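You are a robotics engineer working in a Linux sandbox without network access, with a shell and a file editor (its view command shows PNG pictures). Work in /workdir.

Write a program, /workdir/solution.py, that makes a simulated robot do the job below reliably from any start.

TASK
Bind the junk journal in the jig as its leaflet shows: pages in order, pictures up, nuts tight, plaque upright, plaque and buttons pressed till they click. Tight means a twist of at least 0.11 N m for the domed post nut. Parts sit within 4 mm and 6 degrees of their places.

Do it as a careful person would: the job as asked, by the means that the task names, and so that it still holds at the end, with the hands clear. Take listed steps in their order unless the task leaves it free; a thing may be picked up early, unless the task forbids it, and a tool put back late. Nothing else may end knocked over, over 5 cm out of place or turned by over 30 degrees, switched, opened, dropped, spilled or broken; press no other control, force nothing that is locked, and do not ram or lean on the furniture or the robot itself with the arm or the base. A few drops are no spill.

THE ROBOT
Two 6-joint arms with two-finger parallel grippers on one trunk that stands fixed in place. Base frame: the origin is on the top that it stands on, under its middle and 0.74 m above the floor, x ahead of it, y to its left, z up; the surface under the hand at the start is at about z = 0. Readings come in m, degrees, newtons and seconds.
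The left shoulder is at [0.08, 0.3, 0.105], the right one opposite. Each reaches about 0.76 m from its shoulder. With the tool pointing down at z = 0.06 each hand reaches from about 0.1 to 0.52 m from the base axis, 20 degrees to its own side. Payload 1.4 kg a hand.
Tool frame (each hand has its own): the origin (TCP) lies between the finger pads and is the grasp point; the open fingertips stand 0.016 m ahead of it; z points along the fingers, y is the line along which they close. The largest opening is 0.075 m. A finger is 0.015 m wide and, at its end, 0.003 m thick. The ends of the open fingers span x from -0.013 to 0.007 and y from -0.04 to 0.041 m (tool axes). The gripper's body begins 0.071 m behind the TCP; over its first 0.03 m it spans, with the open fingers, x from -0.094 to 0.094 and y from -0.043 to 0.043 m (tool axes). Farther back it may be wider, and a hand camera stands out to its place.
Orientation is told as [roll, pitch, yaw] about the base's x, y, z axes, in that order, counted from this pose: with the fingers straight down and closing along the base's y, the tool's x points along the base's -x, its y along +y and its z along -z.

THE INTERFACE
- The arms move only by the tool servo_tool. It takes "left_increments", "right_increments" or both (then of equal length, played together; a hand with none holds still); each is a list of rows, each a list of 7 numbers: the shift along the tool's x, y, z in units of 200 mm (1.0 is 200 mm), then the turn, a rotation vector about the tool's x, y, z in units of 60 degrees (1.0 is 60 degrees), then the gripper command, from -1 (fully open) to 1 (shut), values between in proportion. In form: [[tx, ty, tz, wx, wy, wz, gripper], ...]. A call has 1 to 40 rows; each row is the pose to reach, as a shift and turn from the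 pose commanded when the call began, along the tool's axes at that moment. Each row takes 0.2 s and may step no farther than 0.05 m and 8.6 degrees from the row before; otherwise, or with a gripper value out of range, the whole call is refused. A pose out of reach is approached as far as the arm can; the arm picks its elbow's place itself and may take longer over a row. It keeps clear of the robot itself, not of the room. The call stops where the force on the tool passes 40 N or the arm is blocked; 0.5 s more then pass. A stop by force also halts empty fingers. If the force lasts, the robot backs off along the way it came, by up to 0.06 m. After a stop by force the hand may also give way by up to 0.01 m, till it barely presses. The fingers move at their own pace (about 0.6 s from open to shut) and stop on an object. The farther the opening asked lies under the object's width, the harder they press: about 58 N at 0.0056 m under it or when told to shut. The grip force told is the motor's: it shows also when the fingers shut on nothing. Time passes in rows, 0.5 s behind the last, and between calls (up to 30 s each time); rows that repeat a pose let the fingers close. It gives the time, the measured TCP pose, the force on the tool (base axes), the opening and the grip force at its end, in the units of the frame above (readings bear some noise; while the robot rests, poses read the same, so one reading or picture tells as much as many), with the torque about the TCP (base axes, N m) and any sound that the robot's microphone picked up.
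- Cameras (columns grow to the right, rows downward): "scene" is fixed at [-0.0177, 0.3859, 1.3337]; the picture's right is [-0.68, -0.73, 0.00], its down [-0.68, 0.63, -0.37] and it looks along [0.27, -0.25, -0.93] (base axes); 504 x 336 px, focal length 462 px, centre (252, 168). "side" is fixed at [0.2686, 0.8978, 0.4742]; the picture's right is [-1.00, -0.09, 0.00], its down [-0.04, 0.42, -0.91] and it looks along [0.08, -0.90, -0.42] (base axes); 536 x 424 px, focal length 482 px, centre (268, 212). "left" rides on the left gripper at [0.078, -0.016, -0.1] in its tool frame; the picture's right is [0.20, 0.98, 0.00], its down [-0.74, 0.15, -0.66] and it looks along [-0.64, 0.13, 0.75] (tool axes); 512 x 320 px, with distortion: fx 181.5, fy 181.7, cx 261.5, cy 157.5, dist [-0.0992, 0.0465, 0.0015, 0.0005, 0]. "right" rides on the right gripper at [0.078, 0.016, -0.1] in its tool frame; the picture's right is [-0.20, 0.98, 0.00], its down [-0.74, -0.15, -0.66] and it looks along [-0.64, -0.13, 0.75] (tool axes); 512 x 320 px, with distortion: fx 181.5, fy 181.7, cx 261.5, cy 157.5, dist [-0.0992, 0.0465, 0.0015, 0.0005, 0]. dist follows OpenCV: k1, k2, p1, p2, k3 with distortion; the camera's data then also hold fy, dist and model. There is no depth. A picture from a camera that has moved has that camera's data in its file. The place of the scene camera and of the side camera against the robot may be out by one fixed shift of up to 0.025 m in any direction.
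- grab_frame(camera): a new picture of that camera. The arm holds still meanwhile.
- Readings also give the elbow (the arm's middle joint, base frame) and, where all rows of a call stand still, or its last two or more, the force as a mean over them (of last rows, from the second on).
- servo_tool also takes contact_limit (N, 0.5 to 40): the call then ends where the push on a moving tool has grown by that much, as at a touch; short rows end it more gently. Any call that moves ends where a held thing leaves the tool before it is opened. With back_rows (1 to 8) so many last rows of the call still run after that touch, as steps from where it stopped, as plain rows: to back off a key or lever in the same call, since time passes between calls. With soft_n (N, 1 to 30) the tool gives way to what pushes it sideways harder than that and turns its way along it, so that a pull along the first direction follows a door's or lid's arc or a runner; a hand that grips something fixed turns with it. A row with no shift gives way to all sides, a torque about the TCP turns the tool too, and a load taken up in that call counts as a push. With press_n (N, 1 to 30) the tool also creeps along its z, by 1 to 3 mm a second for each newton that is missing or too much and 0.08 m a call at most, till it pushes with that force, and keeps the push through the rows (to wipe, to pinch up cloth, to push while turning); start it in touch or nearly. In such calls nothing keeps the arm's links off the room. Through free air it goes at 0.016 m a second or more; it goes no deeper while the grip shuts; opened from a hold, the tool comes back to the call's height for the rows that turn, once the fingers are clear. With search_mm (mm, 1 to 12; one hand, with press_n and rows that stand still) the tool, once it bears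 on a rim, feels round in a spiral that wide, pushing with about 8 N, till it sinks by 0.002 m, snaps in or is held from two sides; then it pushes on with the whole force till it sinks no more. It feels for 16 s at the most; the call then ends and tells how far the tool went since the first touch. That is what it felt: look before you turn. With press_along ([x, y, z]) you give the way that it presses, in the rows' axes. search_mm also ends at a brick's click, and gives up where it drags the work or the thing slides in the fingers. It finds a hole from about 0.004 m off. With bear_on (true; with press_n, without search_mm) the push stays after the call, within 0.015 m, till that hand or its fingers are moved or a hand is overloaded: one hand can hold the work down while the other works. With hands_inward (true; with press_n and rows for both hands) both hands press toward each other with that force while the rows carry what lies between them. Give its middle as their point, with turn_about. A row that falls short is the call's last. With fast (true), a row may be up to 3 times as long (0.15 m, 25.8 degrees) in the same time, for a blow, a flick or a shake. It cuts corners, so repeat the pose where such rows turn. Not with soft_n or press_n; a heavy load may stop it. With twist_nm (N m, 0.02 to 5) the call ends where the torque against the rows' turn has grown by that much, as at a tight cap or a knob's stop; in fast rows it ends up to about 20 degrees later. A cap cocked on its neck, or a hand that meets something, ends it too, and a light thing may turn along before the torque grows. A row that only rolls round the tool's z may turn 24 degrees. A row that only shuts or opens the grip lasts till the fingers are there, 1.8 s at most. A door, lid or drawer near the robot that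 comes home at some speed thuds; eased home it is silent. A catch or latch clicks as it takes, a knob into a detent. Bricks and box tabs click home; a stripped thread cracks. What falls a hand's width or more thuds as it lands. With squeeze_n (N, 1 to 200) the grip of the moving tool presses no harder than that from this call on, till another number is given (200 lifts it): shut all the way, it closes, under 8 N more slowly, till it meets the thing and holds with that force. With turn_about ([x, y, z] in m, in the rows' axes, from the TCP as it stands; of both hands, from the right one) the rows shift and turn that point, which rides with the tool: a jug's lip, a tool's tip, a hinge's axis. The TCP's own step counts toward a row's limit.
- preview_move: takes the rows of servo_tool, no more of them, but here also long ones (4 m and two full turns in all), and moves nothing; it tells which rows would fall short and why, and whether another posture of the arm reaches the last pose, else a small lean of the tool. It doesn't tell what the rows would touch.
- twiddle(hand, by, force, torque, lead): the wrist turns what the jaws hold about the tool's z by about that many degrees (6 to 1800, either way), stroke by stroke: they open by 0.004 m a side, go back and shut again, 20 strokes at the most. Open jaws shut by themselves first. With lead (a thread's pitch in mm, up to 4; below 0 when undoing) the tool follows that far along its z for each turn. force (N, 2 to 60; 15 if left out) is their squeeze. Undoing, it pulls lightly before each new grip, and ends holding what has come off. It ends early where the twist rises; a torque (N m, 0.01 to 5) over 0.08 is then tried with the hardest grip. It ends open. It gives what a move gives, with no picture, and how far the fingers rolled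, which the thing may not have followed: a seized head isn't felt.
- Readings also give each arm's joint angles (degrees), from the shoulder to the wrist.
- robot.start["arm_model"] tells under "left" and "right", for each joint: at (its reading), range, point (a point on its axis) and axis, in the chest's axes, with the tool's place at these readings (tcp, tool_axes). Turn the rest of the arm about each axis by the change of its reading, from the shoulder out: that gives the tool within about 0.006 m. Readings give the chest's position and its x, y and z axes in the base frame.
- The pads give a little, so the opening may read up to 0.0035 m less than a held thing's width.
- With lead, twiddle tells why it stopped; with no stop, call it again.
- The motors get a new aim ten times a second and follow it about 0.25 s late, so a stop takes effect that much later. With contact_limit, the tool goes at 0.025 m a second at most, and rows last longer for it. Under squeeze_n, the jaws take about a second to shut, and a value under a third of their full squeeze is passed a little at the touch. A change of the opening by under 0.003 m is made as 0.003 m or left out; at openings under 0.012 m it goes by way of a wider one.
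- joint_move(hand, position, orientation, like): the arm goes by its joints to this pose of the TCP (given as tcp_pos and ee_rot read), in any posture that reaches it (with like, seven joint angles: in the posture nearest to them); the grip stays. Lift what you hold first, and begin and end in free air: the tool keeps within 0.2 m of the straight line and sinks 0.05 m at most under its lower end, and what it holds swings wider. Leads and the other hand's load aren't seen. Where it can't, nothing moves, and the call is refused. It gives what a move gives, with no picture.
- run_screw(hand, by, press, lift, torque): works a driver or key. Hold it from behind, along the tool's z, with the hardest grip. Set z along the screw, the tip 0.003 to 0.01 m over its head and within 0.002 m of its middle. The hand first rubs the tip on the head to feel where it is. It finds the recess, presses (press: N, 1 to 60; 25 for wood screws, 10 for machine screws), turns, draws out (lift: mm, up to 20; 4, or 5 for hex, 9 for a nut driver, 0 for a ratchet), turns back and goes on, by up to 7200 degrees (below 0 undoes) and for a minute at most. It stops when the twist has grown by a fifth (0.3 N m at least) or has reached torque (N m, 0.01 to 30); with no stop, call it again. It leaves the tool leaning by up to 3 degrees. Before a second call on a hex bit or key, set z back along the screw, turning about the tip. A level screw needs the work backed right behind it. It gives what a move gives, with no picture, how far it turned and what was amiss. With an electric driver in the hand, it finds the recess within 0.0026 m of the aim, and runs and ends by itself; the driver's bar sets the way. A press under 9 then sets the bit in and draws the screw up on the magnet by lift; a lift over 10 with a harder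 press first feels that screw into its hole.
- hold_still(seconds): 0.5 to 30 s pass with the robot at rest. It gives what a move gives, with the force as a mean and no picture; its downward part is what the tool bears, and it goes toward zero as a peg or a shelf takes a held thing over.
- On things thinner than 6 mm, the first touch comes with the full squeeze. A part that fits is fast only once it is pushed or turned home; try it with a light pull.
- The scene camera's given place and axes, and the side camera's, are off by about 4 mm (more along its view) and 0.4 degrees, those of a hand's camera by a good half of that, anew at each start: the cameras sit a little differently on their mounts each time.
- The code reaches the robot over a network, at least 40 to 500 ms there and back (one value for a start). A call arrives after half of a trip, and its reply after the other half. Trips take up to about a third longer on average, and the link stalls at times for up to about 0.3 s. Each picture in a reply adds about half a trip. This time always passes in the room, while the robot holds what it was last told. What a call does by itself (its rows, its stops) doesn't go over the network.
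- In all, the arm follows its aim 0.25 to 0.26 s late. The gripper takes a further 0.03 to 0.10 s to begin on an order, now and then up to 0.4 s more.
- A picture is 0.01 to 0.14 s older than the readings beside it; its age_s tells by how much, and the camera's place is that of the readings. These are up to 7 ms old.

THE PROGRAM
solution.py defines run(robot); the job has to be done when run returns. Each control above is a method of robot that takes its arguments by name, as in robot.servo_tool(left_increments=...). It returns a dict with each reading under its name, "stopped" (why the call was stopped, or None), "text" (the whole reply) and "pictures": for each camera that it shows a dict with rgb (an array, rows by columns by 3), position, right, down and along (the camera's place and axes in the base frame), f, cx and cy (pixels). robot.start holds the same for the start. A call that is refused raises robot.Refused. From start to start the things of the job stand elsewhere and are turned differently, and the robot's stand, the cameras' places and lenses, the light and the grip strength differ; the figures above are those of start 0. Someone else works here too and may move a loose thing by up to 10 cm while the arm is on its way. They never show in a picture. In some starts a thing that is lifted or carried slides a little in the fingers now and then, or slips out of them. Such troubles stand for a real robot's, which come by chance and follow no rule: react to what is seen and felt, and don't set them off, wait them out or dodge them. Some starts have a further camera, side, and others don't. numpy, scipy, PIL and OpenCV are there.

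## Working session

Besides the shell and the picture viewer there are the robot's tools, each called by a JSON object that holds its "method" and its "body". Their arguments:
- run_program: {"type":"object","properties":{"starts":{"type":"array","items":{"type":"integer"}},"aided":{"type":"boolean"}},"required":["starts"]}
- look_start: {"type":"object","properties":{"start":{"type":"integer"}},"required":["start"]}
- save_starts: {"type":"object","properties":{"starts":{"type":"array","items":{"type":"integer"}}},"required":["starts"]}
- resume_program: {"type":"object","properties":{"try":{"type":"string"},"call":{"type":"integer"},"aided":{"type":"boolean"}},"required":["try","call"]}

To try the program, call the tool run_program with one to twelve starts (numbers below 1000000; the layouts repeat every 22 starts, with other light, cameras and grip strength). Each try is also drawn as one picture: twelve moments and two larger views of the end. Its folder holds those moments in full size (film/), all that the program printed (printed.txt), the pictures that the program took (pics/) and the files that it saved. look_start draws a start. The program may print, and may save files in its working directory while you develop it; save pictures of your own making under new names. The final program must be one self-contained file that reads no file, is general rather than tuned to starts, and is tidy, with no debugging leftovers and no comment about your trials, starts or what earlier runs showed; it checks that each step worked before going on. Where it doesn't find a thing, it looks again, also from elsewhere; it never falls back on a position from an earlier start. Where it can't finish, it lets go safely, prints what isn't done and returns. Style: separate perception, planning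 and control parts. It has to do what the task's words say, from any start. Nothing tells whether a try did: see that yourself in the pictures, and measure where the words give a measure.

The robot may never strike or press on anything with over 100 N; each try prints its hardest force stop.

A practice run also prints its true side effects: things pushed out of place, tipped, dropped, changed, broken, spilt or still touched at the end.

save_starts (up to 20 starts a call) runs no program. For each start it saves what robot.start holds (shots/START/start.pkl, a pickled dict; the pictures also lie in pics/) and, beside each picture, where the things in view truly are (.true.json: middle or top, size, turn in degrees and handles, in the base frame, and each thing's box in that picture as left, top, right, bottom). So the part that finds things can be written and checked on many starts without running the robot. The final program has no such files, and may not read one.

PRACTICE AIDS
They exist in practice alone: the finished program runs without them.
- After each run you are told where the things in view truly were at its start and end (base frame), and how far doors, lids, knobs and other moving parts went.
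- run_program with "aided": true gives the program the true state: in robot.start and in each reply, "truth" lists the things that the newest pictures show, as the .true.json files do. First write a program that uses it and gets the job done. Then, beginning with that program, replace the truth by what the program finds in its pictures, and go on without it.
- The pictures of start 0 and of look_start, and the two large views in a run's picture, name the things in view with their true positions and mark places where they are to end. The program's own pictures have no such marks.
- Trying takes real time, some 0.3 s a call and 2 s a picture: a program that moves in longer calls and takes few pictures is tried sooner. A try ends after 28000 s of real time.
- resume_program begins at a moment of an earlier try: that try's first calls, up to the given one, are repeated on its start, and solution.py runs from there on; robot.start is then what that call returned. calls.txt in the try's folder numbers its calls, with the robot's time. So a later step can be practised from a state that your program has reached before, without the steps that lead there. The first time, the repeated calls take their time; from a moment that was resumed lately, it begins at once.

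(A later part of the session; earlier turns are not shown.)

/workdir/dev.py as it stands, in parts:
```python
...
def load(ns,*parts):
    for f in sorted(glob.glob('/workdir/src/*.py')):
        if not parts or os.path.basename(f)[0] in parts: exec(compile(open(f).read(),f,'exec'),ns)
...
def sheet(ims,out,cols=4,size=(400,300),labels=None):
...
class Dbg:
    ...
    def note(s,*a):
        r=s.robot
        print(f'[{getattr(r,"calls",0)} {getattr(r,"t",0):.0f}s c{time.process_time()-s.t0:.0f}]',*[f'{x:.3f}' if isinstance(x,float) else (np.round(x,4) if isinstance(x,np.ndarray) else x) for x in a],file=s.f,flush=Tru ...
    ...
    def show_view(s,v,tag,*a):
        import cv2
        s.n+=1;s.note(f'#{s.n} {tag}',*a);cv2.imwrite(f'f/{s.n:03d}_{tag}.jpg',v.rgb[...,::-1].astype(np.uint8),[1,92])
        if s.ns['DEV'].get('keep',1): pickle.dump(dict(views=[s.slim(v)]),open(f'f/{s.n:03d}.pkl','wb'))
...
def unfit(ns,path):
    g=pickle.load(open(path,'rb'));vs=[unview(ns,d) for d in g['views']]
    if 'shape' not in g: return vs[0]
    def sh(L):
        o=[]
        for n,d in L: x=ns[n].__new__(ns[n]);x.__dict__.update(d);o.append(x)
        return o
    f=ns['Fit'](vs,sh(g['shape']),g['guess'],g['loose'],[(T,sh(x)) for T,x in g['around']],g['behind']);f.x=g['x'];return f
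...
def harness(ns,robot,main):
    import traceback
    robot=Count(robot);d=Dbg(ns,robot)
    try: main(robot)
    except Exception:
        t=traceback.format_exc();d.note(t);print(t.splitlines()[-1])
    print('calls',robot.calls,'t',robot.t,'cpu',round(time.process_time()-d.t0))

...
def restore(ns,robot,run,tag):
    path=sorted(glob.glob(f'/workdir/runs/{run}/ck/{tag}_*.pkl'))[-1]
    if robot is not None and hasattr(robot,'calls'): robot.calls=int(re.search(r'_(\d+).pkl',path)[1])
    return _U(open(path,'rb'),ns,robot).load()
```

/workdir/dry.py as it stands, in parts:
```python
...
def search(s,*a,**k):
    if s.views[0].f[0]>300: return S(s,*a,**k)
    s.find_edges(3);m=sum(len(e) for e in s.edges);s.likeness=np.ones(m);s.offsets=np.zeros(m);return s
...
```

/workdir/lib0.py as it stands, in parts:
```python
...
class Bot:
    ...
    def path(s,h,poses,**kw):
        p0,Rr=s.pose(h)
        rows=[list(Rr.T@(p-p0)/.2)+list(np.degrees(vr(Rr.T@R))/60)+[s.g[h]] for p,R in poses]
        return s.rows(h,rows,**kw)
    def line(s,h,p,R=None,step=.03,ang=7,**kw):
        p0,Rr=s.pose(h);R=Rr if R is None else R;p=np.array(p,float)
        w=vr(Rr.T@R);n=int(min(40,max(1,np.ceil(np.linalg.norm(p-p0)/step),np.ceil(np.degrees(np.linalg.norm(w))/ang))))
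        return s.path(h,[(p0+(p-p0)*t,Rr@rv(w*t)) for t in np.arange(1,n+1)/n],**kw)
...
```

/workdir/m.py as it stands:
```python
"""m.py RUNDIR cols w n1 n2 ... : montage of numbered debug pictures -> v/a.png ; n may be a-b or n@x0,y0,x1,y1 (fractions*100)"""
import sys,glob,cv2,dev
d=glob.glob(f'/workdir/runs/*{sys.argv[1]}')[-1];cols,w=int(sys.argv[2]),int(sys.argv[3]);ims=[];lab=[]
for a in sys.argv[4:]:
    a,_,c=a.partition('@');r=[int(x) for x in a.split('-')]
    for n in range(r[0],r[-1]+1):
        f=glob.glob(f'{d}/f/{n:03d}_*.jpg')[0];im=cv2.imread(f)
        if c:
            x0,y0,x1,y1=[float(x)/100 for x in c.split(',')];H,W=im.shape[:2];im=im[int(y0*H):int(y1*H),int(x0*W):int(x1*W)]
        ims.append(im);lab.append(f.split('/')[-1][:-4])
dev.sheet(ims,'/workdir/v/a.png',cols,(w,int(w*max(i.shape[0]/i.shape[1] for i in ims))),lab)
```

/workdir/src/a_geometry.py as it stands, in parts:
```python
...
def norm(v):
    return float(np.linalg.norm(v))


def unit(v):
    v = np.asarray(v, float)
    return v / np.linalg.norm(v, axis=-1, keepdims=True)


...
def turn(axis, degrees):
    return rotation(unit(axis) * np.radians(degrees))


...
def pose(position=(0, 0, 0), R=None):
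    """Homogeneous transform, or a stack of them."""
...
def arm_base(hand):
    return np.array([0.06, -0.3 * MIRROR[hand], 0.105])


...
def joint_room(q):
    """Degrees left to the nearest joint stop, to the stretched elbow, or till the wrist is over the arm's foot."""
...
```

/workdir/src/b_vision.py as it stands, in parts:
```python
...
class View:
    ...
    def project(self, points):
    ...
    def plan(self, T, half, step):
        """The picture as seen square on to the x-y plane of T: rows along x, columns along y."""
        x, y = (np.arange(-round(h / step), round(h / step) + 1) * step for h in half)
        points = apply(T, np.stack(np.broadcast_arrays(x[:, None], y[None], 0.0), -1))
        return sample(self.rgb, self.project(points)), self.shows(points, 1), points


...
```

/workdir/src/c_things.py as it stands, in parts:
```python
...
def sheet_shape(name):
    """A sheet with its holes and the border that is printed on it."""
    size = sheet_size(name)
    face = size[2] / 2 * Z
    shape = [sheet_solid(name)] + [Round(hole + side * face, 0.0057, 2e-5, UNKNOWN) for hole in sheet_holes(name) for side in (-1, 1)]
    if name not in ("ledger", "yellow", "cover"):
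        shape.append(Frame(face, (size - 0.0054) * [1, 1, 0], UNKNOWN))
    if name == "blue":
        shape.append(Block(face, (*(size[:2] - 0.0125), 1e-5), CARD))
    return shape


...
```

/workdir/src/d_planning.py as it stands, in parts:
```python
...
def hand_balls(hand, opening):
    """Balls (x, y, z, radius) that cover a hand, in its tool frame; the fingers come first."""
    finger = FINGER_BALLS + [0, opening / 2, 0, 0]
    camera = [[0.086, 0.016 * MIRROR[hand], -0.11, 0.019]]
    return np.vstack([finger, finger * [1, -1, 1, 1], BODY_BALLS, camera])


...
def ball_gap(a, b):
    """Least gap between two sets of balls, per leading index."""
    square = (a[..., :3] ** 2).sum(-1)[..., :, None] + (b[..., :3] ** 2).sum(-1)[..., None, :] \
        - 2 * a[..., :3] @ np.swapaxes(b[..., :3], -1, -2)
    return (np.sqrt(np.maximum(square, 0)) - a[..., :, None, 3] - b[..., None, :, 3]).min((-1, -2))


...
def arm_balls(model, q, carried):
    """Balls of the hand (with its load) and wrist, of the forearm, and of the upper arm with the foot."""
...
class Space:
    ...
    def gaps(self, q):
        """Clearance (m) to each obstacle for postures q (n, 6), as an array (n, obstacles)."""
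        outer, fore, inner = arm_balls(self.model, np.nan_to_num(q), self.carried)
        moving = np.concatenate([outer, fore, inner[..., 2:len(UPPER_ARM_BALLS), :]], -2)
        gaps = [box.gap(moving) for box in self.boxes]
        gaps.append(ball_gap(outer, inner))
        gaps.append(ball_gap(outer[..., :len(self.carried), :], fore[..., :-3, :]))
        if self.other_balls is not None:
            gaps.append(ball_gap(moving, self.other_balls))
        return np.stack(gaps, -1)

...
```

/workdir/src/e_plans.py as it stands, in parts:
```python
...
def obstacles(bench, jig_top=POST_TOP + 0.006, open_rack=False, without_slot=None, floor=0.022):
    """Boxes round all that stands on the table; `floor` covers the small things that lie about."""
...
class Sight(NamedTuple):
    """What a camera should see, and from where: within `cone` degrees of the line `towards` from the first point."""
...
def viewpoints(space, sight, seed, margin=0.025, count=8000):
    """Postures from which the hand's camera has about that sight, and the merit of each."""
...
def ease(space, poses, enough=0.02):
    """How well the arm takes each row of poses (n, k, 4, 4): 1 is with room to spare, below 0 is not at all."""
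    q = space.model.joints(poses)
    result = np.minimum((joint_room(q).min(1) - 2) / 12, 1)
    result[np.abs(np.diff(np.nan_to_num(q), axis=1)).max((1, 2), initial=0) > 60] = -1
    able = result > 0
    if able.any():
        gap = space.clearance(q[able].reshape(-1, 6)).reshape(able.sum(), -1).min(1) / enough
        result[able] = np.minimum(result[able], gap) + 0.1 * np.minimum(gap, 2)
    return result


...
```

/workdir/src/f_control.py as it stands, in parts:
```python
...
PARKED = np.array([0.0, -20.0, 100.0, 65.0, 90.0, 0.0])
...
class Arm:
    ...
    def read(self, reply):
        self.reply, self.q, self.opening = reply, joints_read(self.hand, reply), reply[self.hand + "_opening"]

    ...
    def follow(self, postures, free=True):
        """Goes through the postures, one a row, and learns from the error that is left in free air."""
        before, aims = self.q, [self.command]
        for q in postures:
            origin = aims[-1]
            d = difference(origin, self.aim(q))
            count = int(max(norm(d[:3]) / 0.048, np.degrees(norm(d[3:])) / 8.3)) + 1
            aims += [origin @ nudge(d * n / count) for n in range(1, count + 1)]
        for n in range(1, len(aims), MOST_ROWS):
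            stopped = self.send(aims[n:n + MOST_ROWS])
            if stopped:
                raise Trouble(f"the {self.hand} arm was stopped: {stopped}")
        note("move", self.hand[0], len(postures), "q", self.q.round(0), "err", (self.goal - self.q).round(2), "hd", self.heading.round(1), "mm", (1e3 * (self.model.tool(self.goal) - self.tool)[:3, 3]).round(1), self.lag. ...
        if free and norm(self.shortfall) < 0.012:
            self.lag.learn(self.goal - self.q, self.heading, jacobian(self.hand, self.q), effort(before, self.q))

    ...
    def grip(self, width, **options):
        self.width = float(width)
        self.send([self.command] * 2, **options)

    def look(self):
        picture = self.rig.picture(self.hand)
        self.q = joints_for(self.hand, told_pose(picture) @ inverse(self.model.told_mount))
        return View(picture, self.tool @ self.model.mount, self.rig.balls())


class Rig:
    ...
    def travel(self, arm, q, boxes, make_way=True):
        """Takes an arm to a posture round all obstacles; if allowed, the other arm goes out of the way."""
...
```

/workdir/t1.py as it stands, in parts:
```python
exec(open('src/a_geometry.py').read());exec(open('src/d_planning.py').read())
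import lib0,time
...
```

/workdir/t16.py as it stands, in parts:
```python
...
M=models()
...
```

{"method": "run_program", "body": {"starts": [0,33,29,26,25,35,36,24]}}

```text
start 0: the program ran to its end; ended at 656 s after 299 calls; force stops 0; side effects: jj page5 is still touched; picture: runs/014_start0/film.png
truly, at the start (base frame, m): blue card page middle [0.396, -0.116, 0.098], turned -90.0 degrees; ledger page middle [0.243, -0.117, 0.074], turned -90.0 degrees; red card page middle [0.472, -0.116, 0.11], turned -90.0 degrees; green card page middle [0.345, -0.116, 0.09], turned -90.0 degrees; ledger page middle [0.268, -0.117, 0.078], turned -90.0 degrees; pink card page middle [0.447, -0.116, 0.106], turned -90.0 degrees; ledger page middle [0.294, -0.117, 0.082], turned -90.0 degrees; yellow card page middle [0.37, -0.116, 0.094], turned -90.0 degrees; purple card page middle [0.421, -0.116, 0.102], turned -90.0 degrees; ledger page middle [0.319, -0.117, 0.086], turned -90.0 degrees; front cover middle [0.496, -0.115, 0.117], turned -90.0 degrees; spine strip middle [0.41, 0.375, 0.018], turned -90.0 degrees; brass washer middle [0.45, 0.295, 0.018], turned 90.0 degrees; brass washer middle [0.405, 0.295, 0.018], turned 90.0 degrees; domed post nut middle [0.438, 0.44, 0.009], turned 126.0 degrees; snap button middle [0.284, 0.063, 0.004], turned -160.0 degrees
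truly, at the end (base frame, m): blue card page middle [0.32, 0.143, 0.045], turned -90.0 degrees; ledger page middle [0.319, 0.143, 0.046], turned -90.0 degrees; red card page middle [0.32, 0.143, 0.046], turned -90.0 degrees; green card page middle [0.319, 0.143, 0.047], turned -90.0 degrees; ledger page middle [0.32, 0.143, 0.048], turned -90.0 degrees; pink card page middle [0.232, 0.05, 0.33], turned -84.0 degrees; ledger page middle [0.294, -0.116, 0.082], turned -90.0 degrees; yellow card page middle [0.37, -0.116, 0.094], turned -90.0 degrees; purple card page middle [0.421, -0.116, 0.102], turned -90.0 degrees; ledger page middle [0.319, -0.116, 0.086], turned -90.0 degrees; front cover middle [0.497, -0.116, 0.117], turned -90.0 degrees; spine strip middle [0.41, 0.375, 0.018], turned -90.0 degrees; brass washer middle [0.45, 0.295, 0.018], turned 90.0 degrees; brass washer middle [0.405, 0.295, 0.018], turned 90.0 degrees; domed post nut middle [0.438, 0.44, 0.009], turned 126.0 degrees; domed post nut middle [0.259, 0.388, 0.017], turned -172.0 degrees
<run_path>.Trouble: the pink sheet isn't seen in the right hand
calls 299 t 655.9 cpu 24

start 33: the program ran to its end; ended at 1466 s after 613 calls; force stops 0; side effects: none; picture: runs/014_start33/film.png
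truly, at the start (base frame, m): blue card page middle [0.326, -0.123, 0.098], turned -80.0 degrees; ledger page middle [0.176, -0.15, 0.074], turned -80.0 degrees; red card page middle [0.402, -0.11, 0.11], turned -80.0 degrees; green card page middle [0.276, -0.132, 0.09], turned -80.0 degrees; ledger page middle [0.201, -0.146, 0.078], turned -80.0 degrees; pink card page middle [0.376, -0.114, 0.106], turned -80.0 degrees; ledger page middle [0.226, -0.141, 0.082], turned -80.0 degrees; yellow card page middle [0.301, -0.128, 0.094], turned -80.0 degrees; purple card page middle [0.351, -0.119, 0.102], turned -80.0 degrees; ledger page middle [0.251, -0.137, 0.086], turned -80.0 degrees; front cover middle [0.426, -0.105, 0.117], turned -80.0 degrees; spine strip middle [0.383, 0.381, 0.018], turned -92.0 degrees; brass washer middle [0.42, 0.299, 0.018], turned 88.0 degrees; brass washer middle [0.375, 0.301, 0.018], turned 88.0 degrees; domed post nut middle [0.384, 0.057, 0.009], turned 167.0 degrees; snap button middle [0.131, 0.366, 0.004], turned -175.0 degrees
truly, at the end (base frame, m): blue card page middle [0.269, 0.143, 0.045], turned -90.0 degrees; ledger page middle [0.27, 0.143, 0.045], turned -90.0 degrees; red card page middle [0.27, 0.143, 0.046], turned -91.0 degrees; green card page middle [0.27, 0.143, 0.047], turned -90.0 degrees; ledger page middle [0.269, 0.143, 0.048], turned -90.0 degrees; pink card page middle [0.27, 0.143, 0.049], turned -90.0 degrees; ledger page middle [0.269, 0.143, 0.05], turned -90.0 degrees; yellow card page middle [0.27, 0.143, 0.051], turned -90.0 degrees; purple card page middle [0.269, 0.143, 0.052], turned -89.0 degrees; ledger page middle [0.269, 0.143, 0.053], turned -89.0 degrees; front cover middle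 [0.27, 0.141, 0.057], turned -89.0 degrees; spine strip middle [0.383, 0.381, 0.018], turned -92.0 degrees; brass washer middle [0.42, 0.299, 0.018], turned 88.0 degrees; brass washer middle [0.375, 0.301, 0.018], turned 88.0 degrees; domed post nut middle [0.384, 0.057, 0.009], turned 167.0 degrees; snap button middle [0.131, 0.366, 0.004], turned -175.0 degrees
calls 613 t 1465.0 cpu 44

start 29: the program ran to its end; ended at 1432 s after 589 calls; force stops 0; side effects: none; picture: runs/014_start29/film.png
truly, at the start (base frame, m): blue card page middle [0.343, -0.487, 0.098], turned -80.0 degrees; ledger page middle [0.192, -0.514, 0.074], turned -80.0 degrees; red card page middle [0.419, -0.474, 0.11], turned -80.0 degrees; green card page middle [0.293, -0.496, 0.09], turned -80.0 degrees; ledger page middle [0.218, -0.509, 0.078], turned -80.0 degrees; pink card page middle [0.393, -0.478, 0.106], turned -80.0 degrees; ledger page middle [0.243, -0.505, 0.082], turned -80.0 degrees; yellow card page middle [0.318, -0.492, 0.094], turned -80.0 degrees; purple card page middle [0.368, -0.483, 0.102], turned -80.0 degrees; ledger page middle [0.268, -0.5, 0.086], turned -80.0 degrees; front cover middle [0.443, -0.47, 0.117], turned -80.0 degrees; spine strip middle [0.397, -0.051, 0.018], turned -96.0 degrees; brass washer middle [0.429, -0.135, 0.018], turned 84.0 degrees; brass washer middle [0.384, -0.13, 0.018], turned 84.0 degrees; domed post nut middle [0.464, -0.345, 0.009], turned -11.0 degrees; snap button middle [0.177, -0.286, 0.004], turned -16.0 degrees
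truly, at the end (base frame, m): blue card page middle [0.319, -0.257, 0.045], turned -90.0 degrees; ledger page middle [0.32, -0.257, 0.045], turned -90.0 degrees; red card page middle [0.319, -0.257, 0.046], turned -90.0 degrees; green card page middle [0.319, -0.257, 0.047], turned -90.0 degrees; ledger page middle [0.32, -0.257, 0.048], turned -90.0 degrees; pink card page middle [0.319, -0.257, 0.049], turned -90.0 degrees; ledger page middle [0.32, -0.257, 0.05], turned -90.0 degrees; yellow card page middle [0.32, -0.257, 0.051], turned -90.0 degrees; purple card page middle [0.319, -0.257, 0.052], turned -90.0 degrees; ledger page middle [0.319, -0.257, 0.053], turned -90.0 degrees; front cover middle [0.319, -0.259, 0.057], turned -90.0 degrees; spine strip middle [0.397, -0.051, 0.018], turned -96.0 degrees; brass washer middle [0.429, -0.135, 0.018], turned 84.0 degrees; brass washer middle [0.384, -0.13, 0.018], turned 84.0 degrees; domed post nut middle [0.464, -0.345, 0.009], turned -11.0 degrees; snap button middle [0.177, -0.286, 0.004], turned -16.0 degrees
calls 589 t 1431.0 cpu 43

start 26: the program ran to its end; ended at 435 s after 218 calls; force stops 0; side effects: none; picture: runs/014_start26/film.png
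truly, at the start (base frame, m): blue card page middle [0.355, -0.171, 0.098], turned -114.0 degrees; ledger page middle [0.215, -0.108, 0.074], turned -114.0 degrees; red card page middle [0.425, -0.202, 0.11], turned -114.0 degrees; green card page middle [0.308, -0.15, 0.09], turned -114.0 degrees; ledger page middle [0.239, -0.118, 0.078], turned -114.0 degrees; pink card page middle [0.401, -0.192, 0.106], turned -114.0 degrees; ledger page middle [0.262, -0.129, 0.082], turned -114.0 degrees; yellow card page middle [0.332, -0.16, 0.094], turned -114.0 degrees; purple card page middle [0.378, -0.181, 0.102], turned -114.0 degrees; ledger page middle [0.285, -0.139, 0.086], turned -114.0 degrees; front cover middle [0.447, -0.213, 0.117], turned -114.0 degrees; spine strip middle [0.36, 0.325, 0.018], turned -90.0 degrees; brass washer middle [0.4, 0.245, 0.018], turned 90.0 degrees; brass washer middle [0.355, 0.245, 0.018], turned 90.0 degrees; domed post nut middle [0.366, 0.186, 0.009], turned 64.0 degrees; snap button middle [0.328, 0.199, 0.009], turned -10.0 degrees
truly, at the end (base frame, m): blue card page middle [0.269, 0.093, 0.045], turned -90.0 degrees; ledger page middle [0.269, 0.093, 0.046], turned -90.0 degrees; red card page middle [0.269, 0.093, 0.047], turned -90.0 degrees; green card page middle [0.269, 0.093, 0.048], turned -90.0 degrees; ledger page middle [0.239, -0.12, 0.078], turned -114.0 degrees; pink card page middle [0.403, -0.192, 0.106], turned -114.0 degrees; ledger page middle [0.263, -0.131, 0.082], turned -114.0 degrees; yellow card page middle [0.333, -0.161, 0.094], turned -114.0 degrees; purple card page middle [0.379, -0.182, 0.102], turned -114.0 degrees; ledger page middle [0.286, -0.141, 0.086], turned -114.0 degrees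; front cover middle [0.448, -0.213, 0.117], turned -114.0 degrees; spine strip middle [0.36, 0.325, 0.018], turned -90.0 degrees; brass washer middle [0.4, 0.245, 0.018], turned 90.0 degrees; brass washer middle [0.355, 0.245, 0.018], turned 90.0 degrees; domed post nut middle [0.366, 0.186, 0.009], turned 64.0 degrees; snap button middle [0.328, 0.199, 0.009], turned -10.0 degrees
<run_path>.Trouble: the right arm was stopped: out of reach
calls 218 t 434.9 cpu 20

start 25: the program ran to its end; ended at 1683 s after 680 calls; force stops 0; side effects: none; picture: runs/014_start25/film.png
truly, at the start (base frame, m): blue card page middle [0.344, -0.137, 0.098], turned -72.0 degrees; ledger page middle [0.198, -0.184, 0.074], turned -72.0 degrees; red card page middle [0.417, -0.114, 0.11], turned -72.0 degrees; green card page middle [0.296, -0.153, 0.09], turned -72.0 degrees; ledger page middle [0.223, -0.176, 0.078], turned -72.0 degrees; pink card page middle [0.393, -0.122, 0.106], turned -72.0 degrees; ledger page middle [0.247, -0.168, 0.082], turned -72.0 degrees; yellow card page middle [0.32, -0.145, 0.094], turned -72.0 degrees; purple card page middle [0.369, -0.13, 0.102], turned -72.0 degrees; ledger page middle [0.271, -0.161, 0.086], turned -72.0 degrees; front cover middle [0.44, -0.107, 0.117], turned -72.0 degrees; spine strip middle [0.409, 0.343, 0.018], turned -99.0 degrees; brass washer middle [0.436, 0.258, 0.018], turned 81.0 degrees; brass washer middle [0.392, 0.265, 0.018], turned 81.0 degrees; domed post nut middle [0.459, 0.072, 0.009], turned 170.0 degrees; snap button middle [0.162, 0.076, 0.004], turned -50.0 degrees
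truly, at the end (base frame, m): blue card page middle [0.32, 0.143, 0.045], turned -90.0 degrees; ledger page middle [0.32, 0.143, 0.045], turned -90.0 degrees; red card page middle [0.32, 0.143, 0.046], turned -90.0 degrees; green card page middle [0.32, 0.143, 0.047], turned -90.0 degrees; ledger page middle [0.32, 0.143, 0.048], turned -90.0 degrees; pink card page middle [0.32, 0.143, 0.049], turned -90.0 degrees; ledger page middle [0.32, 0.143, 0.05], turned -90.0 degrees; yellow card page middle [0.319, 0.143, 0.051], turned -90.0 degrees; purple card page middle [0.319, 0.143, 0.052], turned -90.0 degrees; ledger page middle [0.321, 0.143, 0.053], turned -90.0 degrees; front cover middle [0.321, 0.141, 0.057], turned -90.0 degrees; spine strip middle [0.409, 0.343, 0.018], turned -99.0 degrees; brass washer middle [0.436, 0.258, 0.018], turned 81.0 degrees; brass washer middle [0.392, 0.265, 0.018], turned 81.0 degrees; snap button middle [0.162, 0.076, 0.004], turned -50.0 degrees; domed post nut middle [0.462, 0.165, 0.009], turned -6.0 degrees
calls 680 t 1681.8 cpu 50

start 35: the program ran to its end; ended at 1473 s after 670 calls; force stops 0; side effects: none; picture: runs/014_start35/film.png
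truly, at the start (base frame, m): blue card page middle [0.294, -0.16, 0.098], turned -85.0 degrees; ledger page middle [0.142, -0.172, 0.074], turned -85.0 degrees; red card page middle [0.37, -0.154, 0.11], turned -85.0 degrees; green card page middle [0.243, -0.164, 0.09], turned -85.0 degrees; ledger page middle [0.167, -0.17, 0.078], turned -85.0 degrees; pink card page middle [0.345, -0.156, 0.106], turned -85.0 degrees; ledger page middle [0.192, -0.168, 0.082], turned -85.0 degrees; yellow card page middle [0.269, -0.162, 0.094], turned -85.0 degrees; purple card page middle [0.319, -0.158, 0.102], turned -85.0 degrees; ledger page middle [0.218, -0.166, 0.086], turned -85.0 degrees; front cover middle [0.395, -0.152, 0.117], turned -85.0 degrees; spine strip middle [0.346, 0.291, 0.018], turned -77.0 degrees; brass washer middle [0.403, 0.223, 0.018], turned 103.0 degrees; brass washer middle [0.359, 0.212, 0.018], turned 103.0 degrees; domed post nut middle [0.466, 0.06, 0.009], turned -151.0 degrees; snap button middle [0.422, 0.248, 0.012], turned -52.0 degrees
truly, at the end (base frame, m): blue card page middle [0.319, 0.043, 0.045], turned -90.0 degrees; ledger page middle [0.319, 0.042, 0.045], turned -89.0 degrees; red card page middle [0.319, 0.043, 0.046], turned -90.0 degrees; green card page middle [0.319, 0.043, 0.047], turned -90.0 degrees; ledger page middle [0.32, 0.043, 0.048], turned -90.0 degrees; pink card page middle [0.319, 0.043, 0.049], turned -90.0 degrees; ledger page middle [0.319, 0.043, 0.05], turned -90.0 degrees; yellow card page middle [0.319, 0.043, 0.051], turned -90.0 degrees; purple card page middle [0.319, 0.043, 0.052], turned -90.0 degrees; ledger page middle [0.319, 0.043, 0.053], turned -90.0 degrees; front cover middle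 [0.319, 0.041, 0.057], turned -90.0 degrees; spine strip middle [0.346, 0.291, 0.018], turned -77.0 degrees; domed post nut middle [0.466, 0.06, 0.009], turned -151.0 degrees; snap button middle [0.422, 0.248, 0.012], turned -52.0 degrees; domed post nut middle [0.17, 0.073, 0.009], turned 11.0 degrees; snap button middle [0.198, 0.233, 0.012], turned 77.0 degrees
calls 670 t 1472.3 cpu 50

start 36: the program ran to its end; ended at 338 s after 166 calls; force stops 0; side effects: jj page2 is still touched; picture: runs/014_start36/film.png
truly, at the start (base frame, m): blue card page middle [0.367, -0.414, 0.098], turned -73.0 degrees; ledger page middle [0.221, -0.459, 0.074], turned -73.0 degrees; red card page middle [0.44, -0.392, 0.11], turned -73.0 degrees; green card page middle [0.319, -0.429, 0.09], turned -73.0 degrees; ledger page middle [0.245, -0.452, 0.078], turned -73.0 degrees; pink card page middle [0.416, -0.399, 0.106], turned -73.0 degrees; ledger page middle [0.27, -0.444, 0.082], turned -73.0 degrees; yellow card page middle [0.343, -0.422, 0.094], turned -73.0 degrees; purple card page middle [0.392, -0.407, 0.102], turned -73.0 degrees; ledger page middle [0.294, -0.437, 0.086], turned -73.0 degrees; front cover middle [0.464, -0.385, 0.117], turned -73.0 degrees; spine strip middle [0.258, 0.094, 0.018], turned -56.0 degrees; brass washer middle [0.336, 0.05, 0.018], turned 124.0 degrees; brass washer middle [0.298, 0.025, 0.018], turned 124.0 degrees; domed post nut middle [0.129, -0.21, 0.009], turned 37.0 degrees; snap button middle [0.456, -0.126, 0.004], turned 120.0 degrees
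truly, at the end (base frame, m): blue card page middle [0.319, -0.158, 0.045], turned -90.0 degrees; ledger page middle [0.32, -0.158, 0.046], turned -90.0 degrees; red card page middle [0.434, -0.393, 0.124], turned -74.0 degrees; green card page middle [0.319, -0.429, 0.09], turned -73.0 degrees; ledger page middle [0.245, -0.452, 0.078], turned -73.0 degrees; pink card page middle [0.416, -0.399, 0.106], turned -73.0 degrees; ledger page middle [0.27, -0.444, 0.082], turned -73.0 degrees; yellow card page middle [0.343, -0.422, 0.094], turned -73.0 degrees; purple card page middle [0.392, -0.407, 0.102], turned -73.0 degrees; ledger page middle [0.294, -0.437, 0.086], turned -73.0 degrees; front cover middle [0.464, -0.385, 0.117], turned -73.0 degrees; spine strip middle [0.258, 0.094, 0.018], turned -56.0 degrees; brass washer middle [0.336, 0.05, 0.018], turned 124.0 degrees; brass washer middle [0.298, 0.025, 0.018], turned 124.0 degrees; domed post nut middle [0.129, -0.21, 0.009], turned 37.0 degrees; snap button middle [0.456, -0.126, 0.004], turned 120.0 degrees
<run_path>.Trouble: the left arm can't go straight there
calls 166 t 338.3 cpu 16

start 24: the program ran to its end; ended at 681 s after 325 calls; force stops 0; side effects: jj page5 is still touched; picture: runs/014_start24/film.png
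truly, at the start (base frame, m): blue card page middle [0.349, -0.134, 0.098], turned -92.0 degrees; ledger page middle [0.196, -0.129, 0.074], turned -92.0 degrees; red card page middle [0.426, -0.137, 0.11], turned -92.0 degrees; green card page middle [0.298, -0.132, 0.09], turned -92.0 degrees; ledger page middle [0.222, -0.129, 0.078], turned -92.0 degrees; pink card page middle [0.4, -0.136, 0.106], turned -92.0 degrees; ledger page middle [0.247, -0.13, 0.082], turned -92.0 degrees; yellow card page middle [0.324, -0.133, 0.094], turned -92.0 degrees; purple card page middle [0.375, -0.135, 0.102], turned -92.0 degrees; ledger page middle [0.273, -0.131, 0.086], turned -92.0 degrees; front cover middle [0.45, -0.138, 0.117], turned -92.0 degrees; spine strip middle [0.406, 0.37, 0.018], turned -90.0 degrees; brass washer middle [0.446, 0.29, 0.018], turned 90.0 degrees; brass washer middle [0.401, 0.29, 0.018], turned 90.0 degrees; domed post nut middle [0.275, 0.413, 0.01], turned 178.0 degrees; snap button middle [0.469, 0.105, 0.004], turned 117.0 degrees
truly, at the end (base frame, m): blue card page middle [0.319, 0.143, 0.045], turned -90.0 degrees; red card page middle [0.321, 0.143, 0.046], turned -90.0 degrees; green card page middle [0.319, 0.143, 0.047], turned -90.0 degrees; ledger page middle [0.319, 0.143, 0.048], turned -90.0 degrees; pink card page middle [0.319, 0.141, 0.094], turned -91.0 degrees; ledger page middle [0.248, -0.13, 0.082], turned -92.0 degrees; yellow card page middle [0.324, -0.133, 0.094], turned -92.0 degrees; purple card page middle [0.375, -0.135, 0.102], turned -92.0 degrees; ledger page middle [0.273, -0.131, 0.086], turned -92.0 degrees; front cover middle [0.45, -0.138, 0.117], turned -92.0 degrees; spine strip middle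 [0.406, 0.37, 0.018], turned -90.0 degrees; brass washer middle [0.446, 0.29, 0.018], turned 90.0 degrees; brass washer middle [0.401, 0.29, 0.018], turned 90.0 degrees; domed post nut middle [0.275, 0.413, 0.01], turned 178.0 degrees; snap button middle [0.469, 0.105, 0.004], turned 117.0 degrees; domed post nut middle [0.461, 0.451, 0.009], turned 143.0 degrees
<run_path>.Trouble: the pink sheet isn't seen in the left hand
calls 325 t 681.0 cpu 26
```

```bash
cd /workdir; for s in 0 24; do grep '#' runs/014_start$s/log.txt | tail -2 | cut -c1-120; done; grep 'out of' runs/014_start26/replies.txt | cut -c1-400; grep -A12 Traceback runs/014_start26/log.txt | grep 'h_sheets\|g_task' -A1 | grep -v '^--' | tail -4;  grep -B6 Traceback runs/014_start36/log.txt | cut -c1-170;  grep -h 'held_\|laid\| jig m\|rack m\|slot m' runs/014_start*/log.txt | awk '{split($7,a,"/"); k=$5; if(k=="laid")k=k"_"$(NF-6); n[k]++; v[k]=v[k]" "a[1]} END{for(k in n) print k, v[k]}' | python3 -c "
import sys,numpy as np
for l in sys.stdin:
    k,*v=l.split()
    if len(v)>5: print(k,len(v),np.percentile(np.array(v,float),[0,5,25,50,100]).round(2))"; python3 - <<'E'
import glob,cv2,dev
ims=[cv2.imread(sorted(glob.glob(f'runs/014_start{s}/f/*.jpg'))[-1]) for s in (0,24)]
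ims+=[cv2.imread(sorted(glob.glob(f'runs/014_start{s}/f/*.jpg'))[k]) for s,k in ((33,-1),(29,-2))]
dev.sheet(ims,'v/a.png',2,(760,475))
E
```

```text
[289 630s c23] #70 held_pink match 0.53/140 d [ 2.5 -2.4  0.5] [ 0.1 -0.  -0.2]
[299 656s c24] #71 held_pink match 0.21/208 d [-4.3 -0.3 -1.6] [ 0.  -0.2  0. ]
[323 678s c26] #75 jig match 0.47/404 d [-0.7  0.7 -0.8] [0.  0.1 0.1]
[325 681s c26] #76 held_pink match 0.18/279 d [ 1.2 -2.6  0.5] [-0.1 -0.   0.1]
218 servo_tool right {'right_increments': 2} t 434.9 stop None p [0.2178, -0.1881, 0.1445] F [0.8, -2.8, 1.7] M [0.04, 0.03, 0.02] o 0.0141 0.0 ["right hand out of reach, approached as far as the arm can: row 2 (row 2: the arm would meet the robot's body; short by 0.003 m and 0.0 degrees)"]
  File "/workdir/src/h_sheets.py", line 45, in bind
    self.pick(hold, way_out)
  File "/workdir/src/h_sheets.py", line 64, in pick
    arm.glide(backed(sheet @ hold.T, 0.03))
[164 335s c16] move l 5 q [57. 69. 31. -8. 73.  0.] err [-0.01 -0.57 -1.03  0.96 -0.09 -0.17] hd [ 0.9  1.  -1.   1.   0.9 -1. ] mm [-0.6  0.8 12.1] [ 0.    0.38 -0.24 -0
[164 335s c16] risen 0.002 rocks 1
[165 337s c16] move l 7 q [57. 68. 31. -8. 73. -0.] err [ 0.1  -0.07 -0.44  0.82  0.3   0.23] hd [ 1.  -1.   1.  -1.   1.  -0.8] mm [-0.7 -0.   1.3] [ 0.    0.38 -0.24 -0
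[165 337s c16] risen 0.013 rocks 0
[166 338s c16] move l 4 q [57. 70. 27. -4. 73. -0.] err [ 0.07 -0.47 -0.62  0.39  0.34  0.21] hd [ 0.9  1.  -1.   1.   0.9 -0.8] mm [-0.5  0.5  9.6] [ 0.    0.38 -0.24 -0
[166 338s c16] risen 0.014 rocks 1
[166 338s c16] Traceback (most recent call last):
held_cover 29 [0.41 0.44 0.52 0.57 0.65]
held_blue 51 [0.34 0.38 0.43 0.52 0.63]
laid_green 6 [0.39 0.4  0.42 0.47 0.56]
held_green 37 [0.35 0.37 0.48 0.5  0.7 ]
held_yellow 29 [0.36 0.36 0.45 0.56 0.61]
slot 64 [0.3  0.39 0.47 0.56 0.77]
held_ledger 148 [0.37 0.46 0.53 0.59 0.68]
held_purple 23 [0.36 0.37 0.48 0.53 0.65]
held_pink 32 [0.18 0.23 0.28 0.3  0.58]
laid_blue 8 [0.35 0.36 0.38 0.48 0.53]
laid_[ 12 [0.32 0.34 0.42 0.45 0.61]
held_red 46 [0.35 0.39 0.46 0.52 0.67]
findrack 8 [0.44 0.45 0.5  0.59 0.71]
laid_ledger 14 [0.2  0.25 0.39 0.46 0.64]
jig 61 [0.24 0.33 0.41 0.46 0.6 ]
rack 64 [0.45 0.48 0.55 0.61 0.78]
```

View /workdir/v/a.png

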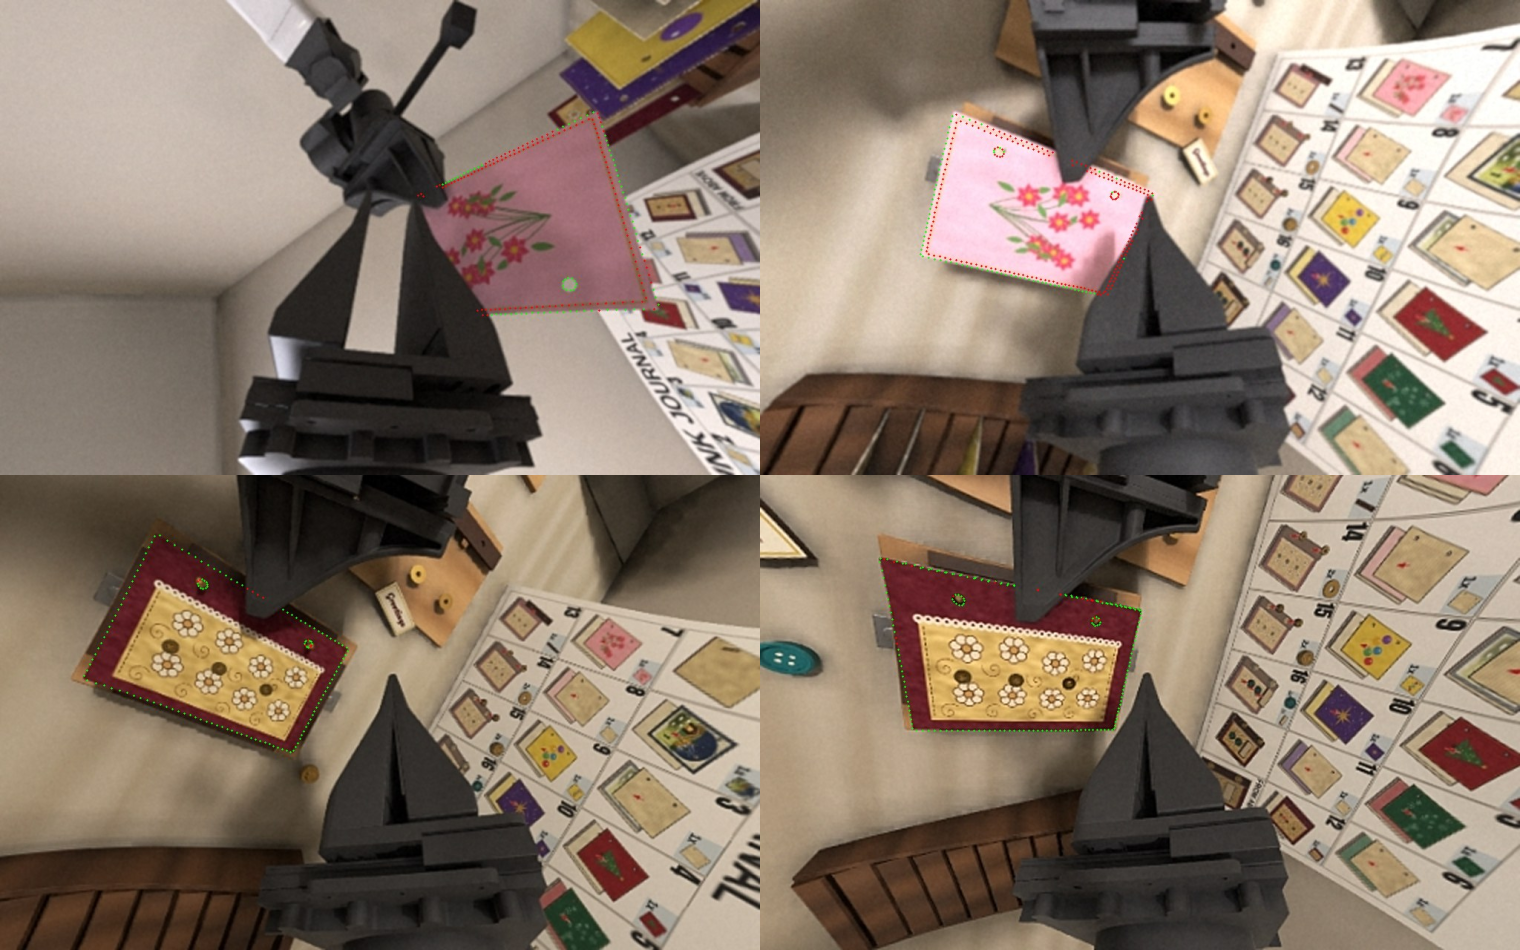

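```bash
cd /workdir; grep 'move r' runs/014_start26/log.txt | tail -1 | cut -c1-100; python3 - <<'E'
from t16 import *
import re,glob
def tr(h,q):
    B=arm_balls(M[h],np.array(q,float),hand_balls(h,.014));B=np.vstack(B);d=np.hypot(B[:,0],B[:,1])-B[:,3];k=d.argmin();return d[k],k,B[k]
R=[]
for f in glob.glob('runs/01[34]*/log.txt'):
    for l in open(f):
        m=re.search(r'move (\w) \d+ q \[(.*?)\]',l)
        if m: q=np.array(m[2].split(),float);R.append((*tr({'l':'left','r':'right'}[m[1]],q),f[5:17],m[1],q))
R.sort(key=lambda r:r[0])
for r in R[:6]: print(r)
E
grep -h risen runs/014_start*/log.txt | awk '{print $7}' | sort | uniq -c; grep -c holes runs/014_start*/log.txt
```

```text
[216 434s c20] move r 36 q [ -6. -40. 138.  61.  31. -54.] err [-0.37 -0.22 -0.15  0.74 -0.04 -0.71]
(np.float64(0.0545717961964794), np.int64(42), array([ 0.0965, -0.0024,  0.4479,  0.042 ]), '014_start25/', 'r', array([ 83., -13.,  98.,  45., 100.,  -2.]))
(np.float64(0.06422349086359333), np.int64(42), array([0.1045, 0.0192, 0.2957, 0.042 ]), '014_start35/', 'l', array([ 81.,  -6., 142., -42.,  84.,  -2.]))
(np.float64(0.06424375528017617), np.int64(42), array([0.1044, 0.0199, 0.2819, 0.042 ]), '014_start35/', 'l', array([ 81.,  -4., 144., -46.,  84.,  -1.]))
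(np.float64(0.06920108344243553), np.int64(42), array([0.1091, 0.0213, 0.4378, 0.042 ]), '014_start35/', 'l', array([ 80., -15., 115.,  -5.,  83.,  -2.]))
(np.float64(0.06920124107197914), np.int64(42), array([0.1091, 0.0213, 0.3045, 0.042 ]), '014_start35/', 'l', array([ 80.,  -8., 141., -38.,  84.,  -2.]))
(np.float64(0.07183479492906403), np.int64(42), array([ 0.1137, -0.0048,  0.3083,  0.042 ]), '013_start25/', 'l', array([ 80.,  -2., 135., -39.,  98.,   1.]))
    241 0
     11 1
runs/014_start0/log.txt:19
runs/014_start24/log.txt:24
runs/014_start25/log.txt:58
runs/014_start26/log.txt:17
runs/014_start29/log.txt:55
runs/014_start33/log.txt:49
runs/014_start35/log.txt:55
runs/014_start36/log.txt:17
```

```bash
cd /workdir; python3 - <<'E'
from t16 import *
import re,glob
def tr(h,q):
    o,f,i=arm_balls(M[h],np.array(q,float),hand_balls(h,.014));b=arm_base(h)
    d=np.linalg.norm(o[:,:3]-np.c_[0*o[:,:2]+b[:2],np.clip(o[:,2],0,.105)],axis=1)-o[:,3];k=d.argmin()
    return round(d[k],3),int(k),o[k].round(3),'self',round(float(ball_gap(o,i)),3)
R=[]
for f in glob.glob('runs/01[34]*/log.txt'):
    for l in open(f):
        m=re.search(r'move (\w) \d+ q \[(.*?)\]',l)
        if m: q=np.array(m[2].split(),float);R.append((*tr({'l':'left','r':'right'}[m[1]],q),f[5:17],m[1],q))
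R.sort(key=lambda r:r[0])
for r in R[:8]: print(*r)
print(tr('right',[-6,-40,138,61,31,-54]));print(len(hand_balls('right',0)))
E
```

```text
0.065 39 [0.143 0.283 0.105 0.019] self 0.012 014_start33/ l [-23.  12. 142.  52.   9. -29.]
0.068 39 [ 0.144 -0.31   0.128  0.019] self 0.011 014_start26/ r [ -6. -40. 138.  61.  31. -54.]
0.069 39 [0.142 0.283 0.13  0.019] self 0.011 014_start33/ l [-23.   7. 140.  59.   9. -29.]
0.07 39 [0.147 0.283 0.101 0.019] self 0.016 014_start33/ l [-24.  10. 144.  43.   9. -20.]
0.071 39 [0.15  0.288 0.1   0.019] self 0.017 014_start33/ l [-24.  15. 140.  53.   9. -31.]
0.073 39 [0.15  0.289 0.123 0.019] self 0.016 014_start33/ l [-24.  10. 138.  60.   9. -32.]
0.075 39 [0.15  0.283 0.127 0.019] self 0.02 014_start33/ l [-23.   4. 141.  50.   9. -20.]
0.076 39 [0.141 0.25  0.102 0.019] self 0.025 014_start26/ l [-11.  -2. 156.   6.  10.  16.]
(np.float64(0.068), 39, array([ 0.144, -0.31 ,  0.128,  0.019]), 'self', 0.011)
40
```

```bash
cd /workdir; python3 - <<'E'
p='src/c_things.py';s=open(p).read()
s=s.replace('if name not in ("ledger", "yellow", "cover"):','if name in ("green", "blue", "purple", "red"):')
open(p,'w').write(s)
p='src/d_planning.py';s=open(p).read()
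s=s.replace("gaps.append(ball_gap(outer, inner))","gaps.append(ball_gap(outer, inner) - 0.008)")
open(p,'w').write(s)
p='src/e_plans.py';s=open(p).read()
s=s.replace("result = np.minimum((joint_room(q).min(1) - 2) / 12, 1)","room = np.minimum(joint_room(q), (np.nan_to_num(q[..., 2]) - 25) / 2)\n    result = np.minimum((room.min(1) - 2) / 12, 1)")
open(p,'w').write(s)
p='src/f_control.py';s=open(p).read()
s=s.replace("if free and norm(self.shortfall) < 0.012:","if free and self.in_step and norm(self.shortfall) < 0.012:")
open(p,'w').write(s)
E
ls runs/014_start33/ck | grep s11; ls runs/014_start{29,25,35}/ck | grep s11; head -3 runs/014_start33/calls.txt; tail -2 runs/014_start33/calls.txt | cut -c1-200
cat > solution.py <<'E'
import os;os.environ['OPENBLAS_NUM_THREADS']='1'
import sys;sys.path.insert(0,'/workdir')
import dev
DEV={}
dev.load(globals());cv2.setNumThreads(1)
def main(robot):
    place=dev.restore(globals(),robot,'014_start33','s11');b=place.bench
    L,R=place.arms['left'],place.arms['right']
    off=b.jig[:3,3]-[.27,.141,0]
    def shot(arm,p,towards,dist,tag,cone=8):
        p=np.array(p)+off
        try:
            space=place.rig.space(arm,obstacles(b,floor=.02))
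            pts=p+np.array([[0,0,0],[.015,0,0],[-.015,0,0],[0,.015,0],[0,-.015,0]])
            q,m=(np.concatenate(x) for x in zip(*[viewpoints(space,Sight(pts,t,cone,dist),0,.008,20000) for t in towards]))
            place.travel(arm,q[m.argmax()],floor=.02);v=arm.look();show_view(v,tag,v.project(p),v.eye-p)
        except Exception as e: note(tag,repr(e))
    side=lambda e:[np.cos(np.radians(e))*turn(Z,a)@X+np.sin(np.radians(e))*Z for a in range(0,360,45)]
    place.travel(R,PARKED)
    L.grip(.075);R.grip(.075)
    for x,y in((.33,.33),(.2,.35),(.3,.14)): shot(L,(x,y,0),[Z],(.28,.33),'survey',15)
    for p,tag in(((.27,.179,.06),'posts'),((.27,.13,.06),'sockets'),((.383,.381,.018),'strip'),((.397,.3,.018),'washers'),((.384,.057,.009),'nut'),((.39,.255,.012),'plaque'),((.131,.366,.004),'button')):
        shot(L,p,[Z],(.075,.14),tag+'_top',15);shot(L,p,side(25),(.08,.16),tag+'_side')
def run(robot): dev.harness(globals(),robot,main)
E
```

```text
s11_613.pkl
s11_680.pkl
s11_589.pkl
s11_670.pkl
1 3.3 s joint_move
2 5.8 s servo_tool
3 7.5 s servo_tool
612 1465.0 s servo_tool
613 1465.4 s grab_frame
```

{"method": "resume_program", "body": {"try": "014_start33", "call": 613}}

```text
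start 33: the program ran to its end; ended at 1555 s after 25 calls; force stops 0; side effects: none; picture: runs/015_start33/film.png
truly, at the start (base frame, m): blue card page middle [0.326, -0.123, 0.098], turned -80.0 degrees; ledger page middle [0.176, -0.15, 0.074], turned -80.0 degrees; red card page middle [0.402, -0.11, 0.11], turned -80.0 degrees; green card page middle [0.276, -0.132, 0.09], turned -80.0 degrees; ledger page middle [0.201, -0.146, 0.078], turned -80.0 degrees; pink card page middle [0.376, -0.114, 0.106], turned -80.0 degrees; ledger page middle [0.226, -0.141, 0.082], turned -80.0 degrees; yellow card page middle [0.301, -0.128, 0.094], turned -80.0 degrees; purple card page middle [0.351, -0.119, 0.102], turned -80.0 degrees; ledger page middle [0.251, -0.137, 0.086], turned -80.0 degrees; front cover middle [0.426, -0.105, 0.117], turned -80.0 degrees; spine strip middle [0.383, 0.381, 0.018], turned -92.0 degrees; brass washer middle [0.42, 0.299, 0.018], turned 88.0 degrees; brass washer middle [0.375, 0.301, 0.018], turned 88.0 degrees; domed post nut middle [0.384, 0.057, 0.009], turned 167.0 degrees; snap button middle [0.131, 0.366, 0.004], turned -175.0 degrees
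truly, at the end (base frame, m): blue card page middle [0.269, 0.143, 0.045], turned -90.0 degrees; ledger page middle [0.27, 0.143, 0.045], turned -90.0 degrees; red card page middle [0.27, 0.143, 0.046], turned -91.0 degrees; green card page middle [0.27, 0.143, 0.047], turned -90.0 degrees; ledger page middle [0.269, 0.143, 0.048], turned -90.0 degrees; pink card page middle [0.27, 0.143, 0.049], turned -90.0 degrees; ledger page middle [0.269, 0.143, 0.05], turned -90.0 degrees; yellow card page middle [0.27, 0.143, 0.051], turned -90.0 degrees; purple card page middle [0.269, 0.143, 0.052], turned -89.0 degrees; ledger page middle [0.269, 0.143, 0.053], turned -89.0 degrees; front cover middle [0.27, 0.141, 0.057], turned -89.0 degrees; spine strip middle [0.383, 0.381, 0.018], turned -92.0 degrees; brass washer middle [0.42, 0.299, 0.018], turned 88.0 degrees; brass washer middle [0.375, 0.301, 0.018], turned 88.0 degrees; domed post nut middle [0.384, 0.057, 0.009], turned 167.0 degrees; snap button middle [0.131, 0.366, 0.004], turned -175.0 degrees
calls 638 t 1554.3 cpu 13
```

```bash
cd /workdir; grep -v ' move ' runs/015_start33/log.txt | cut -c1-130; cat > cu.py <<'E'
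"""cu.py RUN cols w half n.. : crops round the pixel noted in the log, turned so that world-up (or +x) is up"""
import sys,re,glob,cv2,numpy as np,dev
DEV={};dev.load(globals())
d=glob.glob(f'/workdir/runs/*{sys.argv[1]}')[-1];cols,w,half=int(sys.argv[2]),int(sys.argv[3]),float(sys.argv[4]);ims=[];lab=[]
L=open(d+'/log.txt').read()
for n in sys.argv[5:]:
    m=re.search(rf'#{n} (\w+) \[(.*?)\] \[(.*?)\]',L);v=dev.unfit(globals(),f'{d}/f/{int(n):03d}.pkl');e=np.array(m[3].split(),float);p=v.eye-e
    z=unit(e);up=Z if z[2]<.9 else X;y=unit(np.cross(z,up));T=pose(p,np.stack([np.cross(y,z),y,z],1))
    im=v.plan(T,(half,half),2*half/w)[0][::-1,::-1,::-1].astype(np.uint8).copy()
    for k in range(-int(half*200),int(half*200)+1):
        c=int(w/2+k*.005/(2*half)*w);cv2.line(im,(c,w-8),(c,w),(0,255,255));cv2.line(im,(0,c),(8,c),(0,255,255))
    ims.append(im);lab.append(m[1]+f' el{np.degrees(np.arcsin(z[2])):.0f}')
dev.sheet(ims,'/workdir/v/a.png',cols,(w,w),lab)
E
```

```text
[619 1484s c0] #1 survey [180.5817 143.8524] [0.0028 0.0009 0.2813]
[621 1487s c1] #2 survey [181.1336 142.6142] [0.0015 0.0004 0.2834]
[623 1490s c1] #3 survey [249.1418 170.4786] [-0.0013 -0.001   0.2818]
[623 1490s c1] posts_top ValueError('attempt to get argmax of an empty sequence')
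[626 1503s c3] #4 posts_side [365.7719  86.2582] [-0.05    0.0507  0.034 ]
[626 1503s c3] sockets_top ValueError('attempt to get argmax of an empty sequence')
[628 1513s c4] #5 sockets_side [310.6786  73.765 ] [-0.0015  0.0816  0.035 ]
[628 1513s c5] strip_top ValueError('attempt to get argmax of an empty sequence')
[630 1522s c6] #6 strip_side [320.6197  68.0663] [-0.0531  0.0524  0.0357]
[630 1522s c6] washers_top ValueError('attempt to get argmax of an empty sequence')
[632 1529s c8] #7 washers_side [313.4735  62.5056] [-0.0489  0.0527  0.0347]
[632 1529s c8] nut_top ValueError('attempt to get argmax of an empty sequence')
[635 1542s c10] #8 nut_side [308.5691  78.3683] [-0.0601 -0.056   0.0377]
[635 1542s c10] plaque_top ValueError('attempt to get argmax of an empty sequence')
[638 1554s c11] #9 plaque_side [374.6551  95.861 ] [-0.054   0.0505  0.0366]
[638 1554s c12] button_top ValueError('attempt to get argmax of an empty sequence')
[638 1554s c13] button_side ValueError('attempt to get argmax of an empty sequence')
```

```bash
cd /workdir; python3 cu.py 015_start33 3 500 0.03 4 5 6 7 8 9; cp v/a.png v/b.png; python3 m.py 015_start33 2 760 1 2
```

```text
(no output)
```

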